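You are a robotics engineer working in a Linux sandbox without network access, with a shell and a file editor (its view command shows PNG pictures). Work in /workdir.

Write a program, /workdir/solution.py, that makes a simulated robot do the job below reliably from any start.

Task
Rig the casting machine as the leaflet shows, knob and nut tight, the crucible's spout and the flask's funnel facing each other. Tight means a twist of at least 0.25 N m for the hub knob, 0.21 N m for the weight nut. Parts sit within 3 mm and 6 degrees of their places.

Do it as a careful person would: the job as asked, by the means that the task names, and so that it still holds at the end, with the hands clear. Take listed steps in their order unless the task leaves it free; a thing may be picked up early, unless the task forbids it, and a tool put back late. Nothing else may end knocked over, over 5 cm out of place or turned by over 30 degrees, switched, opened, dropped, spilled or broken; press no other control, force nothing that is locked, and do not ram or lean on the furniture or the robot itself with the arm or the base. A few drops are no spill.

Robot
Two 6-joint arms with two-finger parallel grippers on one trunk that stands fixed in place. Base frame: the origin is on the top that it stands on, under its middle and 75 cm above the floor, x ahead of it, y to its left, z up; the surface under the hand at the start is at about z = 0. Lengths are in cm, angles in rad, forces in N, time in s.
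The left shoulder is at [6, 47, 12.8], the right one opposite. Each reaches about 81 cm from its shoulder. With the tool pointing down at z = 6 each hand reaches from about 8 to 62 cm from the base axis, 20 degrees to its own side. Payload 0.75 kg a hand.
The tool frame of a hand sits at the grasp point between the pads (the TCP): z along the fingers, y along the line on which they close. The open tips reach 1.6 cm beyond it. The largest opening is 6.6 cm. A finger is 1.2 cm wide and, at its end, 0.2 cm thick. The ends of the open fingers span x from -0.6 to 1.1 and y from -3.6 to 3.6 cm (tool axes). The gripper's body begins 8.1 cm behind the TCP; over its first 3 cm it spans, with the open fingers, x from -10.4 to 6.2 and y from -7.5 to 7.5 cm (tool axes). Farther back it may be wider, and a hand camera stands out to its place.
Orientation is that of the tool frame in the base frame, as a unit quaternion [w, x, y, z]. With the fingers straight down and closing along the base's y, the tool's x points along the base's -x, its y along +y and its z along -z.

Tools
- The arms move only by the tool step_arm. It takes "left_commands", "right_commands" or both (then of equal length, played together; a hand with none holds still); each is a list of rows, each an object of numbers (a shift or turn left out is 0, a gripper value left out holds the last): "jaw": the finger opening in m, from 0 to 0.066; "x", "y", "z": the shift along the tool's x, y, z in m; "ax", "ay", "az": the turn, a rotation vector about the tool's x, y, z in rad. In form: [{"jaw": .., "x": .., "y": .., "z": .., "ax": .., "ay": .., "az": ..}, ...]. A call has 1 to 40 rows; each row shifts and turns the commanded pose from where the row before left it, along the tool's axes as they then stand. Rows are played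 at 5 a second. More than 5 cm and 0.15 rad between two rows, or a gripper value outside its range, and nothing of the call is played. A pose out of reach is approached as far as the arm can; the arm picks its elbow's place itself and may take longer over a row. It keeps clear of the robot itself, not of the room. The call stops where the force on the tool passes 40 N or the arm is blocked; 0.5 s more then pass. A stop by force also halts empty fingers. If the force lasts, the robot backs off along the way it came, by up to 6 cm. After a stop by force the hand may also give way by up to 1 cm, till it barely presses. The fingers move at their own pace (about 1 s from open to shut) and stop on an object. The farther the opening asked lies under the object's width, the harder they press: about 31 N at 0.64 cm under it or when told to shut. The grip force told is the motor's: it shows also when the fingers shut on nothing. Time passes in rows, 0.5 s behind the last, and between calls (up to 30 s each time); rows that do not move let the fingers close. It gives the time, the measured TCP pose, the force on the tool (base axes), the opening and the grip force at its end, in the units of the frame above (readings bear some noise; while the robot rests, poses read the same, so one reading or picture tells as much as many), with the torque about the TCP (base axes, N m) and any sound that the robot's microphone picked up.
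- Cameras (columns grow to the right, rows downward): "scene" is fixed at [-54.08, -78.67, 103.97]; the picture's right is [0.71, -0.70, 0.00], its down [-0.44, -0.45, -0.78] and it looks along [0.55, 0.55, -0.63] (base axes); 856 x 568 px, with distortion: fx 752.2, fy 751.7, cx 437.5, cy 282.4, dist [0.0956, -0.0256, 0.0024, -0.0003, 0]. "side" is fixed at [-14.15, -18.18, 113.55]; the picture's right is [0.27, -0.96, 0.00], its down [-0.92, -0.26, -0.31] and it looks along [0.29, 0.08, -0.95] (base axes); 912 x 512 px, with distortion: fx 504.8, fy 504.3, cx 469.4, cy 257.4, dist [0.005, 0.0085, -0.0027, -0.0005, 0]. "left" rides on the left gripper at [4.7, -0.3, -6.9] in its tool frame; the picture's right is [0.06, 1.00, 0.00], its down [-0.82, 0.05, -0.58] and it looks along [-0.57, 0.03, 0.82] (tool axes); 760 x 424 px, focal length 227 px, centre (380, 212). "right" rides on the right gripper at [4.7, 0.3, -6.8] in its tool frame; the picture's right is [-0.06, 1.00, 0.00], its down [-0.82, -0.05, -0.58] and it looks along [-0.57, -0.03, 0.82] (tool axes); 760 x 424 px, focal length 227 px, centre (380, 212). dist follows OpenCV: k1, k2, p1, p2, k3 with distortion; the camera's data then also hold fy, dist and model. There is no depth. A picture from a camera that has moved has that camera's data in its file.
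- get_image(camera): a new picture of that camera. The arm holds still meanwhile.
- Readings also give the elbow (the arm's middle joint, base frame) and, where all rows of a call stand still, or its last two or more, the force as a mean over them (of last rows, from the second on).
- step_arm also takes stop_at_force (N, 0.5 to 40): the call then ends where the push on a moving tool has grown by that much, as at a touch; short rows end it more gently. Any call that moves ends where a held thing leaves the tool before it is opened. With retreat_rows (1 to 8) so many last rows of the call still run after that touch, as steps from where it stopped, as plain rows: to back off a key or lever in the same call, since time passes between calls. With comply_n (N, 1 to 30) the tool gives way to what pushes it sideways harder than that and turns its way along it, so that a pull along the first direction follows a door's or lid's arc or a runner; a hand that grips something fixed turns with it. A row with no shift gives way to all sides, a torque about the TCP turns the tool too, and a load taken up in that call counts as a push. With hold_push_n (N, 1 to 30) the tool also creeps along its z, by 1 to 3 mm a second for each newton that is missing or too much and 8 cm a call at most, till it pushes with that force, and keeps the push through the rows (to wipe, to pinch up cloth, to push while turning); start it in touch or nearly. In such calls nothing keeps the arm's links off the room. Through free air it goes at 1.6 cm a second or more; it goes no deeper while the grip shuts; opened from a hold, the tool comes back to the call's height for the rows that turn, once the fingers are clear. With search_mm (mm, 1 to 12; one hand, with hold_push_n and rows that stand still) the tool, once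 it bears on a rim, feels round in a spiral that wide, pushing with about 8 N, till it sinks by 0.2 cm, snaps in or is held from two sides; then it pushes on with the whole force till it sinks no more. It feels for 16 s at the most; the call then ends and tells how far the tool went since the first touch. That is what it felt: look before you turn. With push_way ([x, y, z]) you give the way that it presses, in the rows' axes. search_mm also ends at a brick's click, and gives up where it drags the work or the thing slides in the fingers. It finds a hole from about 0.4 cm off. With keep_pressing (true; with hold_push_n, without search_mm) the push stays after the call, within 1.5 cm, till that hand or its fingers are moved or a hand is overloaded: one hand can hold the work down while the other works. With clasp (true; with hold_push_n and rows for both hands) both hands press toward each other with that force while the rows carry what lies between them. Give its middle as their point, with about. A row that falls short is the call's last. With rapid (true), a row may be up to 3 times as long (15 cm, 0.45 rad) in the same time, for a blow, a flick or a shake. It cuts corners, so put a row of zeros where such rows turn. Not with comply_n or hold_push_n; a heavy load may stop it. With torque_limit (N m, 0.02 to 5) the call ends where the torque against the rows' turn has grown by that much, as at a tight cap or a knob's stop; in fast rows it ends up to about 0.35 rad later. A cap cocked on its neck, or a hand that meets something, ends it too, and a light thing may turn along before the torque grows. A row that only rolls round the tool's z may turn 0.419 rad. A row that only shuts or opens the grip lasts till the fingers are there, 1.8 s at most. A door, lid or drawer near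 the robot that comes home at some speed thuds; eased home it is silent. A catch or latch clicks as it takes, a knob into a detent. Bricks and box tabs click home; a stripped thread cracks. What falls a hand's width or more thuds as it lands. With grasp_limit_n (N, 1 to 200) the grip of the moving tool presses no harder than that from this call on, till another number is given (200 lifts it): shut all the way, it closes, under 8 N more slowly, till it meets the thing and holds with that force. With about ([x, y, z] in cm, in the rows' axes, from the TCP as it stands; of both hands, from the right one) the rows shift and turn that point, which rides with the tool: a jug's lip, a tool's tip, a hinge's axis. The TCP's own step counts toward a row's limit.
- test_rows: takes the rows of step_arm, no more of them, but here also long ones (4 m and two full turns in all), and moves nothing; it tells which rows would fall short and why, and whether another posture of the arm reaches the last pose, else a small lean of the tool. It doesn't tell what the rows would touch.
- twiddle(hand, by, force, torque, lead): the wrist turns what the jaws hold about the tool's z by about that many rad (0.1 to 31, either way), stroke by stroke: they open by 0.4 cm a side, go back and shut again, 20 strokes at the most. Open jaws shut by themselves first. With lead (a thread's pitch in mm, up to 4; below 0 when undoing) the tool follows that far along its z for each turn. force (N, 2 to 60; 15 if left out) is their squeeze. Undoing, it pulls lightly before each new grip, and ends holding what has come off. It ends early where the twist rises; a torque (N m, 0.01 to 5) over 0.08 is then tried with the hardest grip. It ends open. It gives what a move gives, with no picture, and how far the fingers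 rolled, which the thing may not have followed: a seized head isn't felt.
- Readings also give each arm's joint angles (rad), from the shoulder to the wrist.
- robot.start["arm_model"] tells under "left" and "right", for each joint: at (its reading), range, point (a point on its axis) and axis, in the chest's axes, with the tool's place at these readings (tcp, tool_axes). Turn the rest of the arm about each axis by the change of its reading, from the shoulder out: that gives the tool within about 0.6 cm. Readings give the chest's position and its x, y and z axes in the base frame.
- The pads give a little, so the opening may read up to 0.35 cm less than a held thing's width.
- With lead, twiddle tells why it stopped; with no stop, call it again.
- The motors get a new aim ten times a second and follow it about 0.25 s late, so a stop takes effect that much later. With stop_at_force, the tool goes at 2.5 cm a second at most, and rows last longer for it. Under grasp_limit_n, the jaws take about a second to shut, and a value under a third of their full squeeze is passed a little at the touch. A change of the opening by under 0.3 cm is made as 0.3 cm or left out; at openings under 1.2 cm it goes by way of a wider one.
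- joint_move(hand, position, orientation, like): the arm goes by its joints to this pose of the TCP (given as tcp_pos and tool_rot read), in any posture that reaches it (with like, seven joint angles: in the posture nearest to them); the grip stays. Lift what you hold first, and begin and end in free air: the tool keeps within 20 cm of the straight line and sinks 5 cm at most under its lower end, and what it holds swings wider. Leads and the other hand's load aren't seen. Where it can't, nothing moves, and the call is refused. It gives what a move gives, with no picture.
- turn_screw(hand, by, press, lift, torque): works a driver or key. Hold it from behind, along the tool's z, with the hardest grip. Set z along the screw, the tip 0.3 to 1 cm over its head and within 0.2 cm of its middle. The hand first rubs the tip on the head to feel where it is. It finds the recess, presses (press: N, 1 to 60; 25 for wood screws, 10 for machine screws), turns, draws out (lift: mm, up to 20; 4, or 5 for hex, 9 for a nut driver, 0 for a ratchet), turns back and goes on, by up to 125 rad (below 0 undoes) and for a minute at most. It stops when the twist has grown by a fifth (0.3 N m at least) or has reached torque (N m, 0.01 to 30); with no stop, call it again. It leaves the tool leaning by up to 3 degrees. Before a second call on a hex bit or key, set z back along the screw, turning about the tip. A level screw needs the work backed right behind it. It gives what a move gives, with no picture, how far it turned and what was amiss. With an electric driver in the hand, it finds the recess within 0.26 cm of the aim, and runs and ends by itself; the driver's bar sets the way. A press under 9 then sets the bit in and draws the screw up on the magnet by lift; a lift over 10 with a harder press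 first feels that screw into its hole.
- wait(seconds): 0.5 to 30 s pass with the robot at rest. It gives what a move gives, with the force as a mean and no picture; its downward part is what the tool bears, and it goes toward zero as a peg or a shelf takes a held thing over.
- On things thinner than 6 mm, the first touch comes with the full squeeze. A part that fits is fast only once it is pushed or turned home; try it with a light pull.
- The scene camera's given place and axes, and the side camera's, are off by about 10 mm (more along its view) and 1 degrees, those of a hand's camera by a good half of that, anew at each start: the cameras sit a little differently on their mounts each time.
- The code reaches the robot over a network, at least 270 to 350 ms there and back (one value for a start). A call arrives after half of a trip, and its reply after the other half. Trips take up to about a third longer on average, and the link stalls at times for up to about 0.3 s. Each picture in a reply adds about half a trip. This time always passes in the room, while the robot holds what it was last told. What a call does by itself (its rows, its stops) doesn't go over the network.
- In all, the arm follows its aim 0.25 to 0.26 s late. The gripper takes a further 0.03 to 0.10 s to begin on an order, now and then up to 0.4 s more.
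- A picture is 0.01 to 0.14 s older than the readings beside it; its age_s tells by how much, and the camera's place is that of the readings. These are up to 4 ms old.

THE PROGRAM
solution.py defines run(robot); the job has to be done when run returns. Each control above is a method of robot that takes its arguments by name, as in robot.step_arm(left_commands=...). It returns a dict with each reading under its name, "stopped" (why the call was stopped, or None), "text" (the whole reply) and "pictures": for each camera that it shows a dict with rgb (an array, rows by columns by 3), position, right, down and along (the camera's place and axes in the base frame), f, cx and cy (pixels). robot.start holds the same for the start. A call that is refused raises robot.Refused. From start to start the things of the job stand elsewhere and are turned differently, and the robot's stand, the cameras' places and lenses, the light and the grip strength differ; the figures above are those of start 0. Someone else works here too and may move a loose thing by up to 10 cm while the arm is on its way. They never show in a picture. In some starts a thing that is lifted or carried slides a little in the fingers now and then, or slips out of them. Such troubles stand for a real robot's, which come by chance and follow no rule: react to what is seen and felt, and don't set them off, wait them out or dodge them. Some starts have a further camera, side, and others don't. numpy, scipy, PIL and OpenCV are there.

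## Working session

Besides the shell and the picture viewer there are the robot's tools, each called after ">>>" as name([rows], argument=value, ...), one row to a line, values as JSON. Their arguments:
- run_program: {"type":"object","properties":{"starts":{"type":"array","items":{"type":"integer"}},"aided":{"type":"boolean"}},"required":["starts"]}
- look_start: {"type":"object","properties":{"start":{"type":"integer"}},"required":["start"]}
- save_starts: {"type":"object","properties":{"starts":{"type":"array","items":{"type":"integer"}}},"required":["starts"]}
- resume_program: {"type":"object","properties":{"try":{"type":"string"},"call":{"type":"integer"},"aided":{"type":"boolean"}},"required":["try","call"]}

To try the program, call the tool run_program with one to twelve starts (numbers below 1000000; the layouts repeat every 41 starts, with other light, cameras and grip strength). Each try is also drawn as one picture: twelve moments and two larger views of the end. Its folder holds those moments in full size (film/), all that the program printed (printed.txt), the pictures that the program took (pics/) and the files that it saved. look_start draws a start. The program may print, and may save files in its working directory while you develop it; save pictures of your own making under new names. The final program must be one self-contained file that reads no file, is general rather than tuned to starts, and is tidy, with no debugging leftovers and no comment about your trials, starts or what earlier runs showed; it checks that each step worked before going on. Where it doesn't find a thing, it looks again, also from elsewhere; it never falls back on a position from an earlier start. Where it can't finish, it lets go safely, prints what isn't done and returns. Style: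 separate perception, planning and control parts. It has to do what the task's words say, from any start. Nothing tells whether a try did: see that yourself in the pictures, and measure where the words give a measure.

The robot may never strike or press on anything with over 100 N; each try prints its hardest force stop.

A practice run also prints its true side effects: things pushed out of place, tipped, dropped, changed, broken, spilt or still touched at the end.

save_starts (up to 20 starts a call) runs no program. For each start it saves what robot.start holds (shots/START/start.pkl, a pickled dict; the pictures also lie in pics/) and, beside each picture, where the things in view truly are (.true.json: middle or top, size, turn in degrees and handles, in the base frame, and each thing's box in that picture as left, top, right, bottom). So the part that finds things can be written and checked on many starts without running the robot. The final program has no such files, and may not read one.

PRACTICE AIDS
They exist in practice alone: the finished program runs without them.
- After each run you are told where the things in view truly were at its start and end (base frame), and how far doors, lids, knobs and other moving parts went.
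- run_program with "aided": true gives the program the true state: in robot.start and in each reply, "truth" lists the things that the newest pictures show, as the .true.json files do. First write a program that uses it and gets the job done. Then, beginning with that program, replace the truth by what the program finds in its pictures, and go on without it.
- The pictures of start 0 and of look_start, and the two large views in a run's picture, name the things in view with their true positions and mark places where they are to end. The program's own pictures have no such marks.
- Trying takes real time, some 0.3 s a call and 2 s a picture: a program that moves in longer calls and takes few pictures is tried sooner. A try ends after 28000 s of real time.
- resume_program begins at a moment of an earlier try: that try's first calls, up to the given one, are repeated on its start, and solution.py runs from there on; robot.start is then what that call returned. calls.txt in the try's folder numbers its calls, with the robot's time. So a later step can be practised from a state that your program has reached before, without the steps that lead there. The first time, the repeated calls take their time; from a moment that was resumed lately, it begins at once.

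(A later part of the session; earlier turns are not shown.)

```bash
cd /workdir && ls && wc -l src/*
```

```text
alltruth.py
ask
build.py
cal0.py
cal1.py
cal2.py
cal3.py
crop.py
dbg.py
dims.py
hm.py
jl.py
lagplot.py
lg.sh
lib.py
lint.py
mont.py
multifit.py
near.py
off.py
offdet.py
offplan.py
offscene.py
old
parts0.py
pics
pv.py
py
replay.py
runs
shots
sm.sh
solution.py
src
srv.py
start0
sub.py
tr.py
x3.py
x4.py
x5.py
x6.py
x7.py
x_dev.py
x_ledge.py
x_log.py
x_rod.py
xl.py
   115 src/a_head.py
   143 src/b1_shape.py
    96 src/b2_kinematics.py
   214 src/c_models.py
   370 src/d_view.py
    36 src/e_scene.py
   329 src/f_find.py
   106 src/g_track.py
   500 src/l_plan.py
   157 src/p_arm.py
   301 src/q_hand.py
   243 src/r_job.py
  2610 total
```

```bash
cd /workdir && cat src/l_plan.py
```

```text
# ======================================================================================
# Planning
# ======================================================================================

TURNS = np.arange(24) * np.pi / 12
PITCHES, ROLLS = np.radians([(pitch, roll) for roll in (0, -7, 7, -14, 14) for pitch in (0, -15, 15, -28, 28, -37, 37, -44, 44)]
                            + [(way * pitch, 0) for pitch in (60, 75, 90, 112, 134) for way in (-1, 1)]).T
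UNROLLED = np.argmax(PITCHES == PITCHES[:, None], axis=1)
UNFIT = 1e3
LENS = np.array([4.7, 0, -6.9, 1])


def least(costs):
    return tuple(map(int, np.unravel_index(np.argmin(costs), costs.shape)))


class Grip:
    """The ways to hold a kind of part: a table of tool poses in its frame, by lean and by turn.

    The pads meet the part at the point at, with the tips staying at the height floor or over it.
    They lie square on it at the given turns (in steps of TURNS, and opposite to them) and with no
    roll; at the turns askew, or rolled by up to roll, they hold it well enough to set it down
    elsewhere. From standoff farther back the tips are clear of it. It can be stood upright by a
    hand that leans by up to flattest; let go of while it leans by up to sway, it falls upright.
    """

    def __init__(self, kind, at, floor, width, turns=range(12), askew=(), roll=0.0, standoff=2.5, squeeze=200,
                 flattest=0.768, sway=0.6):
        self.kind, self.at, self.width, self.standoff, self.squeeze = kind, np.array(at, float), width, standoff, squeeze
        self.opening, self.flattest, self.sway, self.steep = min(width + 1.2, 6.6), flattest, sway, abs(PITCHES) > flattest + 0.1
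        self.poses = np.array([[pose(self.at, turn(angle * Z)) @ grasp for angle in TURNS]
                               for grasp in map(self.grasp, PITCHES, ROLLS, itertools.repeat(self.at[2] - floor))])
        self.costs = np.add.outer(np.where(abs(ROLLS) > roll, UNFIT, 25 * abs(ROLLS)),
                                  [0 if i % 12 in turns else 7 if i % 12 in askew else UNFIT for i in range(len(TURNS))])
        usable = self.costs < UNFIT
        self.costs[usable] += UNFIT * (HAND.clearance(lifted(self.poses[usable], 50), cKDTree(kind.shape.skin + 50 * Z)) < 0.6)
        self.square = self.costs == 0

    def grasp(self, pitch, roll, depth):
        slant = abs(np.sin(roll)) / 2
        depth = max(depth - 0.53 * abs(np.sin(pitch)) - self.opening * slant, self.width * slant - 0.15)
        inset = np.clip(depth / np.cos(pitch), 0.2, 1.6)
        inset, rise = (inset, max(0.0, inset * np.cos(pitch) - depth)) if abs(pitch) < 0.9 else (0.4, 0.0)
        return pose(rise * Z, FINGERS_DOWN @ turn(roll * X) @ turn(pitch * Y)) @ pose([-PAD, 0, inset - 1.6])

    def nearest(self, hold, among=True):
        """The way of holding that is most like a hold (the part's pose in the tool's frame)."""
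        return least(np.where(among, -np.einsum("...ij,ji", self.poses[..., :3, :3], hold[:3, :3]), UNFIT))

    def squared(self, hold):
        """A hold as it is once the pads have turned the part square to them and drawn it to their middle."""
        across = hold[:3, :3] @ self.poses[self.nearest(hold, self.square)][:3, 1]
        contact = apply(hold, self.at)
        return pose(contact * [1, 0, 1], turn(swing(across, Y))) @ pose(-contact) @ hold


GRIPS = {grip.kind: grip for grip in (
    Grip(BAR, (BAR_BALANCE, 0, 0.7), 0.2, 3.6, turns=[0], roll=0.25),
    Grip(WASHER, (0, 0, 0.5), 0.2, 3.0),
    Grip(KNOB, (0, 0, 1.5), 0.35, 4.0, standoff=3.0),
    Grip(WEIGHT, (0, 0, 0.8), 0.3, 4.6),
    Grip(NUT, (0, 0, 1.1), 0.25, 3.0),
    Grip(CARRIAGE, (0, 0, 0.6), 0.2, 4.8, turns=[0, 6], askew=[1, 5, 7, 11], standoff=2.8),
    Grip(CRADLE, (0, 0, 1.6), 0.6, 5.2, turns=[0], askew=[1, 11], roll=0.25, standoff=3.2),
    Grip(FLASK, (0, 0, 0), -0.6, 5.0, turns=[0], roll=0.25, standoff=4.2),
    Grip(CRUCIBLE, (0, 0, 3.65), 2.5, 4.85, turns=[0, 1, 2, 10, 11], askew=[3, 9], roll=0.13, squeeze=15),
    Grip(ROD, (0, 0, 9.2), 8.3, 1.4, standoff=2.8, flattest=1.05, sway=0.05))}


class Step:
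    """One step of the leaflet: a part goes down to a place on its carrier, and meets it entry above that.

    twist is the torque that makes it tight, nose the angle by which its hole has to lead on the way
    down lest it lock, and rock the angle by which it is rocked where it sticks. play is the nudge by
    which it can still be moved once it is down, as much as takes it 1 cm; short tells how far short of
    its place it is brought there. It is let go of while it leans by less than lean; slack and skew tell
    how far off it may then seem to rest.
    """

    def __init__(self, kind, carrier, place, entry, twist=0.0, nose=0.0, rock=0.06, play=None, short=0.0, slack=0.28, skew=None):
        self.kind, self.carrier, self.place, self.entry = kind, carrier, np.array(place, float), entry
        self.twist, self.nose, self.rock, self.play, self.short = twist, nose, rock, play, short
        self.lean = 0.09 if kind.period else 0.2
        self.slack, self.skew = slack, skew or self.lean
        self.period = 2 * np.pi if kind is FLASK else kind.period
        self.ways = GRIPS[kind].square & (PITCHES == 0 if twist else ~GRIPS[kind].steep)[:, None]

    def target(self, carrier, angle=0.0):
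        return carrier @ pose(self.place, turn(angle * Z))


def on_spindle(kind, z, **more):
    return Step(kind, BASE, (0, 0, z), SPINDLE_TOP - z, **more)


def on_stud(kind, z, **more):
    return Step(kind, BAR, (STUD, 0, z), STUD_TOP - z, **more)


STEPS = [on_spindle(BAR, HUB_TOP, nose=0.008, rock=0.036, play=np.eye(6)[5] / CRADLE_AT, slack=0.42),
         on_spindle(WASHER, HUB_TOP + BAR_THICKNESS),
         on_spindle(KNOB, HUB_TOP + BAR_THICKNESS + 0.8, twist=0.25),
         *(on_stud(WEIGHT, BAR_THICKNESS + 1.4 * i) for i in range(WEIGHT.count)),
         on_stud(NUT, BAR_THICKNESS + 1.4 * WEIGHT.count, twist=0.21),
         Step(CARRIAGE, BAR, (CARRIAGE_AT, 0, BAR_THICKNESS), 0.8),
         Step(CRADLE, BAR, (CRADLE_AT, 0, BAR_THICKNESS), 0.8),
         Step(FLASK, BAR, (CRADLE_AT, 0, BAR_THICKNESS + 3.65), 0.5, play=np.eye(6)[0], short=1.3, slack=0.24),
         Step(CRUCIBLE, BAR, (CARRIAGE_AT, 0, BAR_THICKNESS + 0.9), 0.9, slack=0.22, skew=0.065),
         Step(ROD, BASE, (*SOCKET, 0.8), SOCKET_TOP - 0.8)]


def shortfall(gap, wanted):
    return np.maximum(wanted - gap, 0)


def grasp_costs(kins, grip, tools, obstacles, rise, wanted=True):
    """How awkward it is for each arm to hold a part at the wanted tool poses, to let go and to lift it by rise."""
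    stages = tools, backed(tools, grip.standoff), lifted(tools, rise)
    leeway = np.array([np.min([kin.leeway(stage) for stage in stages], axis=0) for kin in kins])
    costs = np.where(wanted & (leeway > 0.1) & (tools[..., 2, 2] < -np.cos(grip.flattest + 0.22)), shortfall(leeway, 2.0), UNFIT)
    chosen = costs.min(axis=0) < UNFIT
    if chosen.any():
        tips, body = (np.min([shape.clearance(stage[chosen], obstacles) for stage in stages], axis=0)
                      for shape in (finger_sweep(grip.width, grip.opening), HAND))
        costs[:, chosen] += (2 * shortfall(tips, 0.5) + 40 * shortfall(tips, 0.08)
                             + 2 * shortfall(body, 1.6) + 15 * shortfall(body, 0.5))
    return costs + 2 * np.arccos(np.clip(-tools[..., 2, 2], -1, 1)) ** 2


def by_turn(costs):
    """A table of grasp costs as it would be with the part turned by each of TURNS."""
    return np.array([np.roll(costs, -k, axis=2) for k in range(len(TURNS))])


def hidden_from(cameras, spots, bodies):
    """For each of the cameras, the share of the spots that the bodies hide from it."""
    hidden = [[shape.hides(apply(inverse(where), spot), apply(inverse(where), cameras)) for shape, where in bodies]
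              for spot in spots]
    return np.mean([np.any(by_body, axis=0) for by_body in hidden], axis=0)


def blindness(step, target, bodies):
    """For each way of holding, the share of a step's entry that the hand's camera cannot see.

    The stop rod's own head may hide it.
    """
    grip, hover = GRIPS[step.kind], lifted(target, step.entry + 0.6)
    tools = hover @ grip.poses
    lenses = (tools @ LENS)[..., :3]
    hidden = hidden_from(lenses.reshape(-1, 3), hover[:3, 3] + lattice((0.7, 0.7, 0), 0.7), bodies).reshape(lenses.shape[:2])
    sight = unit(hover[:3, 3] - lenses)
    if step.kind is ROD:
        hidden += 5 * shortfall(np.linalg.norm(sight - unit(apply(hover, grip.at) - lenses), axis=-1), 0.2)
    return np.where(np.sum(sight * tools[..., :3, 0], axis=-1) > 0.03, 2.0, hidden)


def mount_costs(kins, step, target, obstacles, bodies):
    """grasp_costs at a step's place, each way of holding taking the best of the turns at which the part fits there.

    Also gives that turn. The casting arm comes square to the pads by itself, however they were rolled.
    """
    grip = GRIPS[step.kind]
    costs = grasp_costs(kins, grip, target @ grip.poses, obstacles, step.entry + 2.0, step.ways)
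    costs += (abs(np.sign(PITCHES)) + 4 * PITCHES ** 2)[:, None] + 12 * blindness(step, target, bodies)
    if step.twist:
        costs += np.array([0.3 * shortfall(kin.wrist_angles(target @ grip.poses)[1], 0) for kin in kins])
    if step.kind is BAR:
        costs = costs[:, UNROLLED]
    stride = max(1, round(step.period / TURNS[1]))
    options = by_turn(costs)[::stride]
    return options.min(axis=0), TURNS[::stride][options.argmin(axis=0)]


class Move:
    """One carry: an arm takes a thing in one way (lean, turn), and mounts it at an angle or sets it down at a spot."""

    def __init__(self, cost, thing, choice, angle=None, spot=None):
        self.cost, self.thing, self.choice, self.angle, self.spot = cost, thing, choice, angle, spot
        self.arm, self.way = choice[0], choice[1:]


def cheapest(moves):
    return min(moves, key=lambda move: move.cost)


class Planner:
    """Chooses which arm carries which part where.

    It keeps the setbacks that ways of taking a part have met, how often parts were set down, and the spots where that failed.
    """

    RELAY = 4.0

    def __init__(self, scene):
        self.scene, self.setbacks, self.relays, self.shunned = scene, {}, collections.Counter(), []

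    @property
    def kins(self):
        return [eye.kin for eye in self.scene.eyes]

    def pending(self, kind=None):
        return [step for step in STEPS if step not in self.scene.mounted and kind in (None, step.kind)]

    def target(self, step, angle=0.0):
        bar = self.scene.mounted.get(STEPS[0])
        carrier = self.scene.base.pose if step.carrier is BASE else bar.pose if bar else self.target(STEPS[0])
        return step.target(carrier, angle)

    def future(self, until=None):
        """The bodies that will have been mounted before a step, or at the end."""
        steps = itertools.takewhile(lambda step: step is not until, self.pending())
        return [(step.kind.shape, self.target(step)) for step in steps]

    def turn_at(self, step, where, period):
        """The turn of a part at where against a step's place, to the nearest period."""
        angle = heading((inverse(self.target(step)) @ where)[:3, 0])
        return period * round(angle / period) if period else angle

    def place_for(self, step, thing):
        """A step's place, turned so that it looks the same and comes nearest to how a thing lies."""
        return self.target(step, self.turn_at(step, thing.pose, thing.kind.period))

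    def offset(self, step, where):
        """How far a part at where lies from a step's place."""
        return difference(where, self.target(step, self.turn_at(step, where, step.period)))

    def uppermost(self):
        """The steps done on whose parts no other lies."""
        done = [step for step in STEPS if step in self.scene.mounted]
        return [step for i, step in enumerate(done)
                if all(np.linalg.norm((self.target(step) - self.target(later))[:2, 3]) > 1.5 for later in done[i + 1:])]

    def guided(self, step, where):
        """Whether a part at where has entered a step's place, and only has to go home."""
        off = self.offset(step, where)
        return (np.hypot(*off[:2]) < 0.3 + step.short / 2 and -0.3 < off[2] < step.entry - 0.1
                and np.hypot(*off[3:5]) < 0.15 and abs(off[5]) < (0.6 if step.kind is BAR else 0.12))

    def seated(self, step, where):
        off = self.offset(step, where)
        return np.linalg.norm(off[:3]) < step.slack and np.linalg.norm(off[3:]) < step.skew

    def rise(self, thing):
        """How far a thing has to be lifted to be free."""
        return max([3.0] + [self.target(step)[2, 3] + step.entry + 1.5 - thing.pose[2, 3] for step in STEPS
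                            if np.linalg.norm((self.target(step) - thing.pose)[:2, 3]) < 1.5])

    def search_points(self, kind, around):
        """Where to look for a thing, one point after the other: around a point first, if one is given, and then all over.

        What is glimpsed meanwhile is followed up at once.
        """
        def worth_a_look(point):
            return (-8 < point[0] < 68 and abs(point[1]) < 62 and all(np.linalg.norm(point - other) > 2.5 for other in visited)
                    and all(np.linalg.norm(point - thing.core) > 1.5 for thing in self.scene.things))

        visited, grid = [], [np.array([x, y, 6.0]) for x in (16, 35, 54) for y in (-36, -12, 12, 36)]
        grid += [np.array([2, y, 3.0]) for y in (-22, 22)]
        if around is None:
            sweep = [*filter(worth_a_look, self.scene.leads()), *grid]
        else:
            sweep = [np.r_[around[:2], 6], *sorted(grid, key=lambda point: np.linalg.norm(point - around))]
        for point in sweep:
            for _ in range(2):
                glimpses = [glimpse for glimpse in self.scene.glimpses[kind] if glimpse[0] > 0.27 and worth_a_look(glimpse[1])]
                if glimpses:
                    visited.append(max(glimpses, key=lambda glimpse: glimpse[0])[1])
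                    yield visited[-1]
            yield point

    def note_setback(self, move):
        """Makes the ways of taking a thing that are like a failed one dearer."""
        likeness = np.outer(np.exp(-np.hypot(PITCHES - PITCHES[move.way[0]], ROLLS - ROLLS[move.way[0]]) / 0.3),
                            np.exp(-abs(wrap(TURNS - TURNS[move.way[1]])) / 0.5))
        setbacks = self.setbacks.setdefault(move.thing.kind, np.zeros((len(self.kins), *likeness.shape)))
        setbacks[move.arm] += (3 + 0.15 * move.cost) * likeness

    def pick_costs(self, thing, gone=(), more=()):
        """grasp_costs where a thing lies, with some other things gone and more bodies there."""
        grip, gone = GRIPS[thing.kind], [thing, *gone]
        tools = thing.pose @ grip.poses
        costs = grasp_costs(self.kins, grip, tools, self.scene.obstacles(gone, more), self.rise(thing), grip.costs < UNFIT)
        over = [apply(other.pose, other.shape.skin) for other in self.scene.loose() if other not in gone]
        over += [apply(where, shape.skin) for shape, where in more] + [[-9 * Z]]
        lift = thing.shape.clearance(np.array([lifted(thing.pose, by) for by in (1, 2, 3)]), cKDTree(np.vstack(over))).min()
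        outlook = unit((tools @ LENS)[..., :3] - apply(thing.pose, grip.at))[..., 2]
        tips = np.array([(x, way * grip.opening / 2, 1.6, 1) for x in (-0.15, 0.9) for way in (-1, 1)])
        height = (tools @ tips.T)[..., 2, :].min(axis=-1) - thing.pose[2, 3] - thing.shape.lowest(thing.pose[:3, :3])
        return (costs + grip.costs + self.setbacks.get(thing.kind, 0) + 15 * (lift < -0.25) + 15 * shortfall(outlook, 0.55)
                + 40 * shortfall(height, 0.05))

    def mount_costs(self, step, thing):
        """mount_costs for a thing as they will be when its step comes."""
        future = self.future(step)
        earlier = [other for other in self.scene.loose() if other is thing or self.order(other) < STEPS.index(step)]
        obstacles, bodies = self.scene.obstacles(earlier, future), self.scene.bodies(earlier) + future
        return mount_costs(self.kins, step, self.target(step), obstacles, bodies)

    def order(self, thing):
        """The number of the last step that may take a thing."""
        return max(i for i, step in enumerate(STEPS) if step.kind is thing.kind)

    def choose(self, step):
        """The next carry on the way to a step."""
        moves = []
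        for thing in self.scene.loose(step.kind):
            picks, (mounts, angles) = self.pick_costs(thing), self.mount_costs(step, thing)
            if self.guided(step, thing.pose):
                angle = self.turn_at(step, thing.pose, step.period)
                choice = least(picks + UNFIT * ~step.ways + mounts * (step.kind is BAR))
                return Move(picks[choice], thing, choice, angle=angle)
            choice = least(picks + mounts)
            moves.append(Move((picks + mounts)[choice], thing, choice, angle=angles[choice]))
            if moves[-1].cost > picks.min() + mounts.min() + self.RELAY:
                moves.append(self.relay(thing, picks, mounts))
        return step is STEPS[0] and self.rescue() or self.unblocked(cheapest(moves))

    def rescue(self):
        """A carry that takes a part from where the rigged machine would stand in the hand's way, if there is one."""
        for thing in self.scene.loose():
            earlier = [other for other in self.scene.loose() if self.order(other) < self.order(thing)]
            then = self.pick_costs(thing, earlier, self.future(STEPS[self.order(thing)])).min()
            if then > self.RELAY and then > self.pick_costs(thing, earlier).min() + self.RELAY:
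                move = self.unblocked(self.aside(thing))
                D("  rescue", thing.kind.name, "%.1f %.1f" % (then, move.cost), move.thing.kind.name)
                if move.cost < then:
                    return move
        return None

    def unblocked(self, move, depth=2):
        """A move, or one that first takes away a part that hinders it."""
        thing, moves = move.thing, [move]
        near = [other for other in self.scene.loose() if other is not thing
                and np.linalg.norm(other.middle - thing.middle) < other.shape.ball[1] + thing.shape.ball[1] + 8]
        if depth and move.cost > self.RELAY and near:
            hindered, free = self.pick_costs(thing).min(), self.pick_costs(thing, near).min()
            for other in near if hindered > free + self.RELAY else ():
                gain = max(hindered - self.pick_costs(thing, [other]).min(),
                           0.5 * (self.pick_costs(thing, set(near) - {other}).min() - free))
                if gain > self.RELAY:
                    moves.append(self.unblocked(self.aside(other, away=[thing.core]), depth - 1))
                    moves[-1].cost += move.cost - gain
        return cheapest(moves)

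    def aside(self, thing, picks=None, away=()):
        """The best carry of a thing to a free spot, from where it can be mounted later, and far away from some points."""
        mounts = self.mount_costs(self.pending(thing.kind)[0], thing)[0]
        return self.relay(thing, self.pick_costs(thing) if picks is None else picks, mounts - mounts.min(), away)

    def resting_place(self, arm, thing, hold):
        """A free spot for what an arm holds."""
        picks = np.full((len(self.kins), *GRIPS[thing.kind].costs.shape), UNFIT)
        picks[arm][GRIPS[thing.kind].nearest(hold)] = 0
        return self.aside(thing, picks).spot

    def spots(self, thing, obstacles, arms, away):
        """Free spots on the table for a thing, within reach of the given arms; the handiest first."""
        top = cv2.erode(self.scene.top.astype(np.uint8), np.ones((25, 25))) > 0
        spots = np.pad(Plan.SPOTS[::5, ::5][top[::5, ::5]], ((0, 0), (0, 1)))
        room = cKDTree(obstacles.data[:, :2]).query(spots[:, :2])[0] - thing.kind.patch[1] / 2
        tools = np.array([[tool_pose(spot + 5 * Z, heading(spot - kin.shoulder)) for spot in spots] for kin in self.kins])
        leeway = np.min([self.kins[arm].leeway(tools[arm]) for arm in arms], axis=0)
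        costs = (shortfall(room, 7) + 10 * shortfall(room, 2.5) + 2 * shortfall(leeway, 4) + 0.3 * shortfall(spots[:, 0], 18)
                 + 0.02 * np.linalg.norm(spots - thing.core, axis=1)
                 + sum(shortfall(np.linalg.norm(spots - spot, axis=1), 12) for spot in self.shunned)
                 + sum(shortfall(np.linalg.norm(spots - point, axis=1), 25) for point in away))
        for _ in range(6):
            yield spots[np.argmin(costs)]
            costs[np.linalg.norm(spots - spots[np.argmin(costs)], axis=1) < 5] = np.inf

    def relay(self, thing, picks, onward, away=()):
        """The best carry to a free spot, given the costs of the picks here and of what follows a pick there."""
        grip, obstacles, moves = GRIPS[thing.kind], self.scene.obstacles([thing], self.future()), []
        level = pose(-grip.at * [1, 1, 0] - thing.shape.lowest(np.eye(3)) * Z)
        toll = self.RELAY + 2 * (self.relays[thing.kind] // thing.kind.count) ** 2 + 60 * shortfall(grip.sway, 0.4)
        leans = np.any(picks < picks.min() + 3, axis=(0, 2)) | np.any(onward < onward.min() + 3, axis=(0, 2))
        for spot in self.spots(thing, obstacles, {least(picks)[0], least(onward)[0]}, away):
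            places = np.array([pose(spot, turn(angle * Z)) @ level for angle in TURNS])
            there = by_turn(grasp_costs(self.kins, grip, places[0] @ grip.poses, obstacles, 3.0, leans[:, None]))
            room = thing.shape.clearance(lifted(places, 1.5), obstacles)
            first, second = picks + there, (there + onward).min(axis=(1, 2, 3)) + 20 * shortfall(room, 1.4)
            k = np.argmin(first.min(axis=(1, 2, 3)) + second)
            moves.append(Move(first[k].min() + second[k] + toll, thing, least(first[k]), spot=places[k]))
        return cheapest(moves + list(self.rightings(thing, picks, obstacles, away)))

    def rightings(self, thing, picks, obstacles, away):
        """Carries that put a toppled thing on a free spot.

        It is left near enough upright to fall so, or else on its side and handily turned.
        """
        grip = GRIPS[thing.kind]
        uprighting = abs(PITCHES) < grip.flattest + grip.sway
        for lean in np.flatnonzero(grip.steep & (picks.min(axis=(0, 2)) < UNFIT)):
            (arm, way), pitch = least(picks[:, lean]), PITCHES[lean]
            left = abs(pitch) - grip.flattest if uprighting[lean] else np.pi / 2
            rotation = turn(np.sign(pitch) * -left * Y) @ turn(-TURNS[way] * Z)
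            level = pose(-rotation @ grip.at * [1, 1, 0] - thing.shape.lowest(rotation) * Z, rotation)
            spot = next(self.spots(thing, obstacles, [arm], away))
            places = np.array([pose(spot, turn(angle * Z)) @ level for angle in TURNS])
            there = grasp_costs(self.kins, grip, places @ grip.poses[lean, way], obstacles, 3.0)[arm]
            if not uprighting[lean]:
                onward = places[:, None] @ grip.poses[uprighting, way]
                there += grasp_costs(self.kins, grip, onward, obstacles, 3.0).min(axis=(0, 2))
            cost = picks[arm, lean, way] + there.min() + self.RELAY * (2 + 2 * left)
            yield Move(cost, thing, (arm, lean, way), spot=places[there.argmin()])


def viewpoints(eye, point, obstacles, bodies, toward=None):
    """Tool poses from which the hand camera sees a point from nearby and past the bodies, the best first.

    With toward they see either end of a flask that lies that way, at a slant.
    """
    ahead = (7, 10) if toward is not None else (-1, 4)
    stands = np.array([tool_pose([-by, side, up], 0) for by in ahead for side in (-8, 0, 8) for up in (7, 11, 16)])
    tools = np.zeros((0, 4, 4))
    for nod in (0, 0.5, 0.9):
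        if len(tools) < 30:
            more = np.concatenate([pose(point, turn(yaw * Z) @ turn(nod * Y)) @ stands for yaw in TURNS])
            tools = np.concatenate([tools, more[eye.kin.leeway(more) > 0.5]])
    if not len(tools):
        return []
    room = np.min([shape.clearance(tools, obstacles) for shape in (HAND, finger_sweep(0.0, 7.0))], axis=0)
    cameras = (tools @ eye.mount)[:, :3, 3]
    seen = np.einsum("ni,nij->nj", unit(point - cameras), tools[:, :3, :3])
    behind_fingers = (np.arctan2(-seen[:, 0], seen[:, 2]) > 0.4) & (abs(seen[:, 1]) > 0.1)
    useful = (room > 2.5) & ~behind_fingers
    costs = 0.1 * np.linalg.norm(cameras - point, axis=1)
    if toward is None:
        costs += 2 * hidden_from(cameras, [point], bodies)
    else:
        slant = unit(cameras - point) @ toward
        ends = [hidden_from(cameras, point + way * FLASK_END * toward + [-1.2 * Z, Z], bodies) for way in (1, -1)]
        costs += 8 * shortfall(abs(slant), 0.65) + 3 * np.where(slant > 0, *ends)
        useful &= abs(slant) > 0.48
    return [tools[i] for i in np.argsort(costs) if useful[i]]


def pulled_in(kin, tool, safe):
    """A pose near tool that the arm reaches about as well as the pose safe.

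    It is drawn toward or pushed away from the shoulder for that, and if need be toward safe.
    """
    margin = min(0.5, kin.leeway(safe))
    for share in (0, 0.3, 0.6):
        near = shifted(tool, share * (safe - tool)[:3, 3])
        out = kin.wrist(near) - kin.shoulder
        fence = min(kin.fences, key=lambda normal: out @ normal)
        near = shifted(near, shortfall(out @ fence, margin + 0.1) * fence)
        out = unit((out - fence * (out @ fence) * (out @ fence < 3)) * [1, 1, 0])
        options = np.array([shifted(near, by * out) for by in sorted(np.arange(-25, 15, 0.5), key=abs)])
        options = options[kin.leeway(options) >= margin]
        if len(options):
            return options[0]
    return safe


def detours(kin, start, goal):
    """Lists of poses to pass on the way from start to goal, with the height that they keep; the shortest first.

    The wider ones pass a stop at a radius from the shoulder, after one share of the way and another share of the turn.
    """
    yield [], 0
    plain = itertools.product((0, 5, 10), (12, 16, 20, 24, 28), (None, 40, 30), [0.5], [0.5])
    for back, height, radius, gone, turned in [*plain, *itertools.product([0], (16, 24), (42, 32), (0, 0.5, 1), (0, 0.5, 1))]:
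        first = pulled_in(kin, backed(start, back), start)
        stops = [pulled_in(kin, lifted(end, max(height - end[2, 3], 0)), end) for end in (first, goal)]
        if radius:
            line = [stops[0], *kin.path(*stops, 3.0, 0.1)]
            middle = pose(line[round(gone * (len(line) - 1))][:3, 3], line[round(turned * (len(line) - 1))][:3, :3])
            out = (kin.wrist(middle) - kin.shoulder) * [1, 1, 0]
            stops.insert(1, shifted(middle, radius * unit(out) - out))
        yield [first, *stops], height


def route(kin, start, goal, obstacles, gap, load=None):
    """The best of some ways between two poses that keep the hand and its load (shape, pose) clear; None if all would touch."""
    bodies = [(HAND, np.eye(4)), (finger_sweep(0.0, float(np.ceil(gap))), np.eye(4))] + ([load] if load else [])

    def room(poses):
        return np.min([shape.clearance(poses @ local, obstacles) for shape, local in bodies], axis=0)

    wanted = min(2.5, *(room(np.array([start, goal])) - 0.05))
    best, best_cost = None, np.inf
    for stops, height in detours(kin, start, goal):
        toll = 0.02 * height * bool(load)
        if toll > best_cost - 0.1:
            continue
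        legs = zip([start] + stops, stops + [goal])
        poses = np.array([t for a, b in legs if np.abs(a - b).max() > 1e-3 for t in kin.path(a, b, 2.5, 0.105)] or [goal])
        strain = shortfall(kin.leeway(poses), min(0, kin.leeway(start))).max()
        if strain < 0.4:
            ends = np.min([np.linalg.norm(poses[:, :3, 3] - end[:3, 3], axis=1) for end in (start, goal)], axis=0)
            gaps = room(poses)
            cost = shortfall(gaps, np.minimum(wanted + 0.25 * ends, 2.5)).max() + 5 * strain + toll
            if cost < best_cost - 0.1 and gaps.min() > min(wanted - 0.3, 0.3):
                best, best_cost = poses, cost
    D("route %.2f" % best_cost, None if best is None else len(best), goal[:3, 3])
    return best
```

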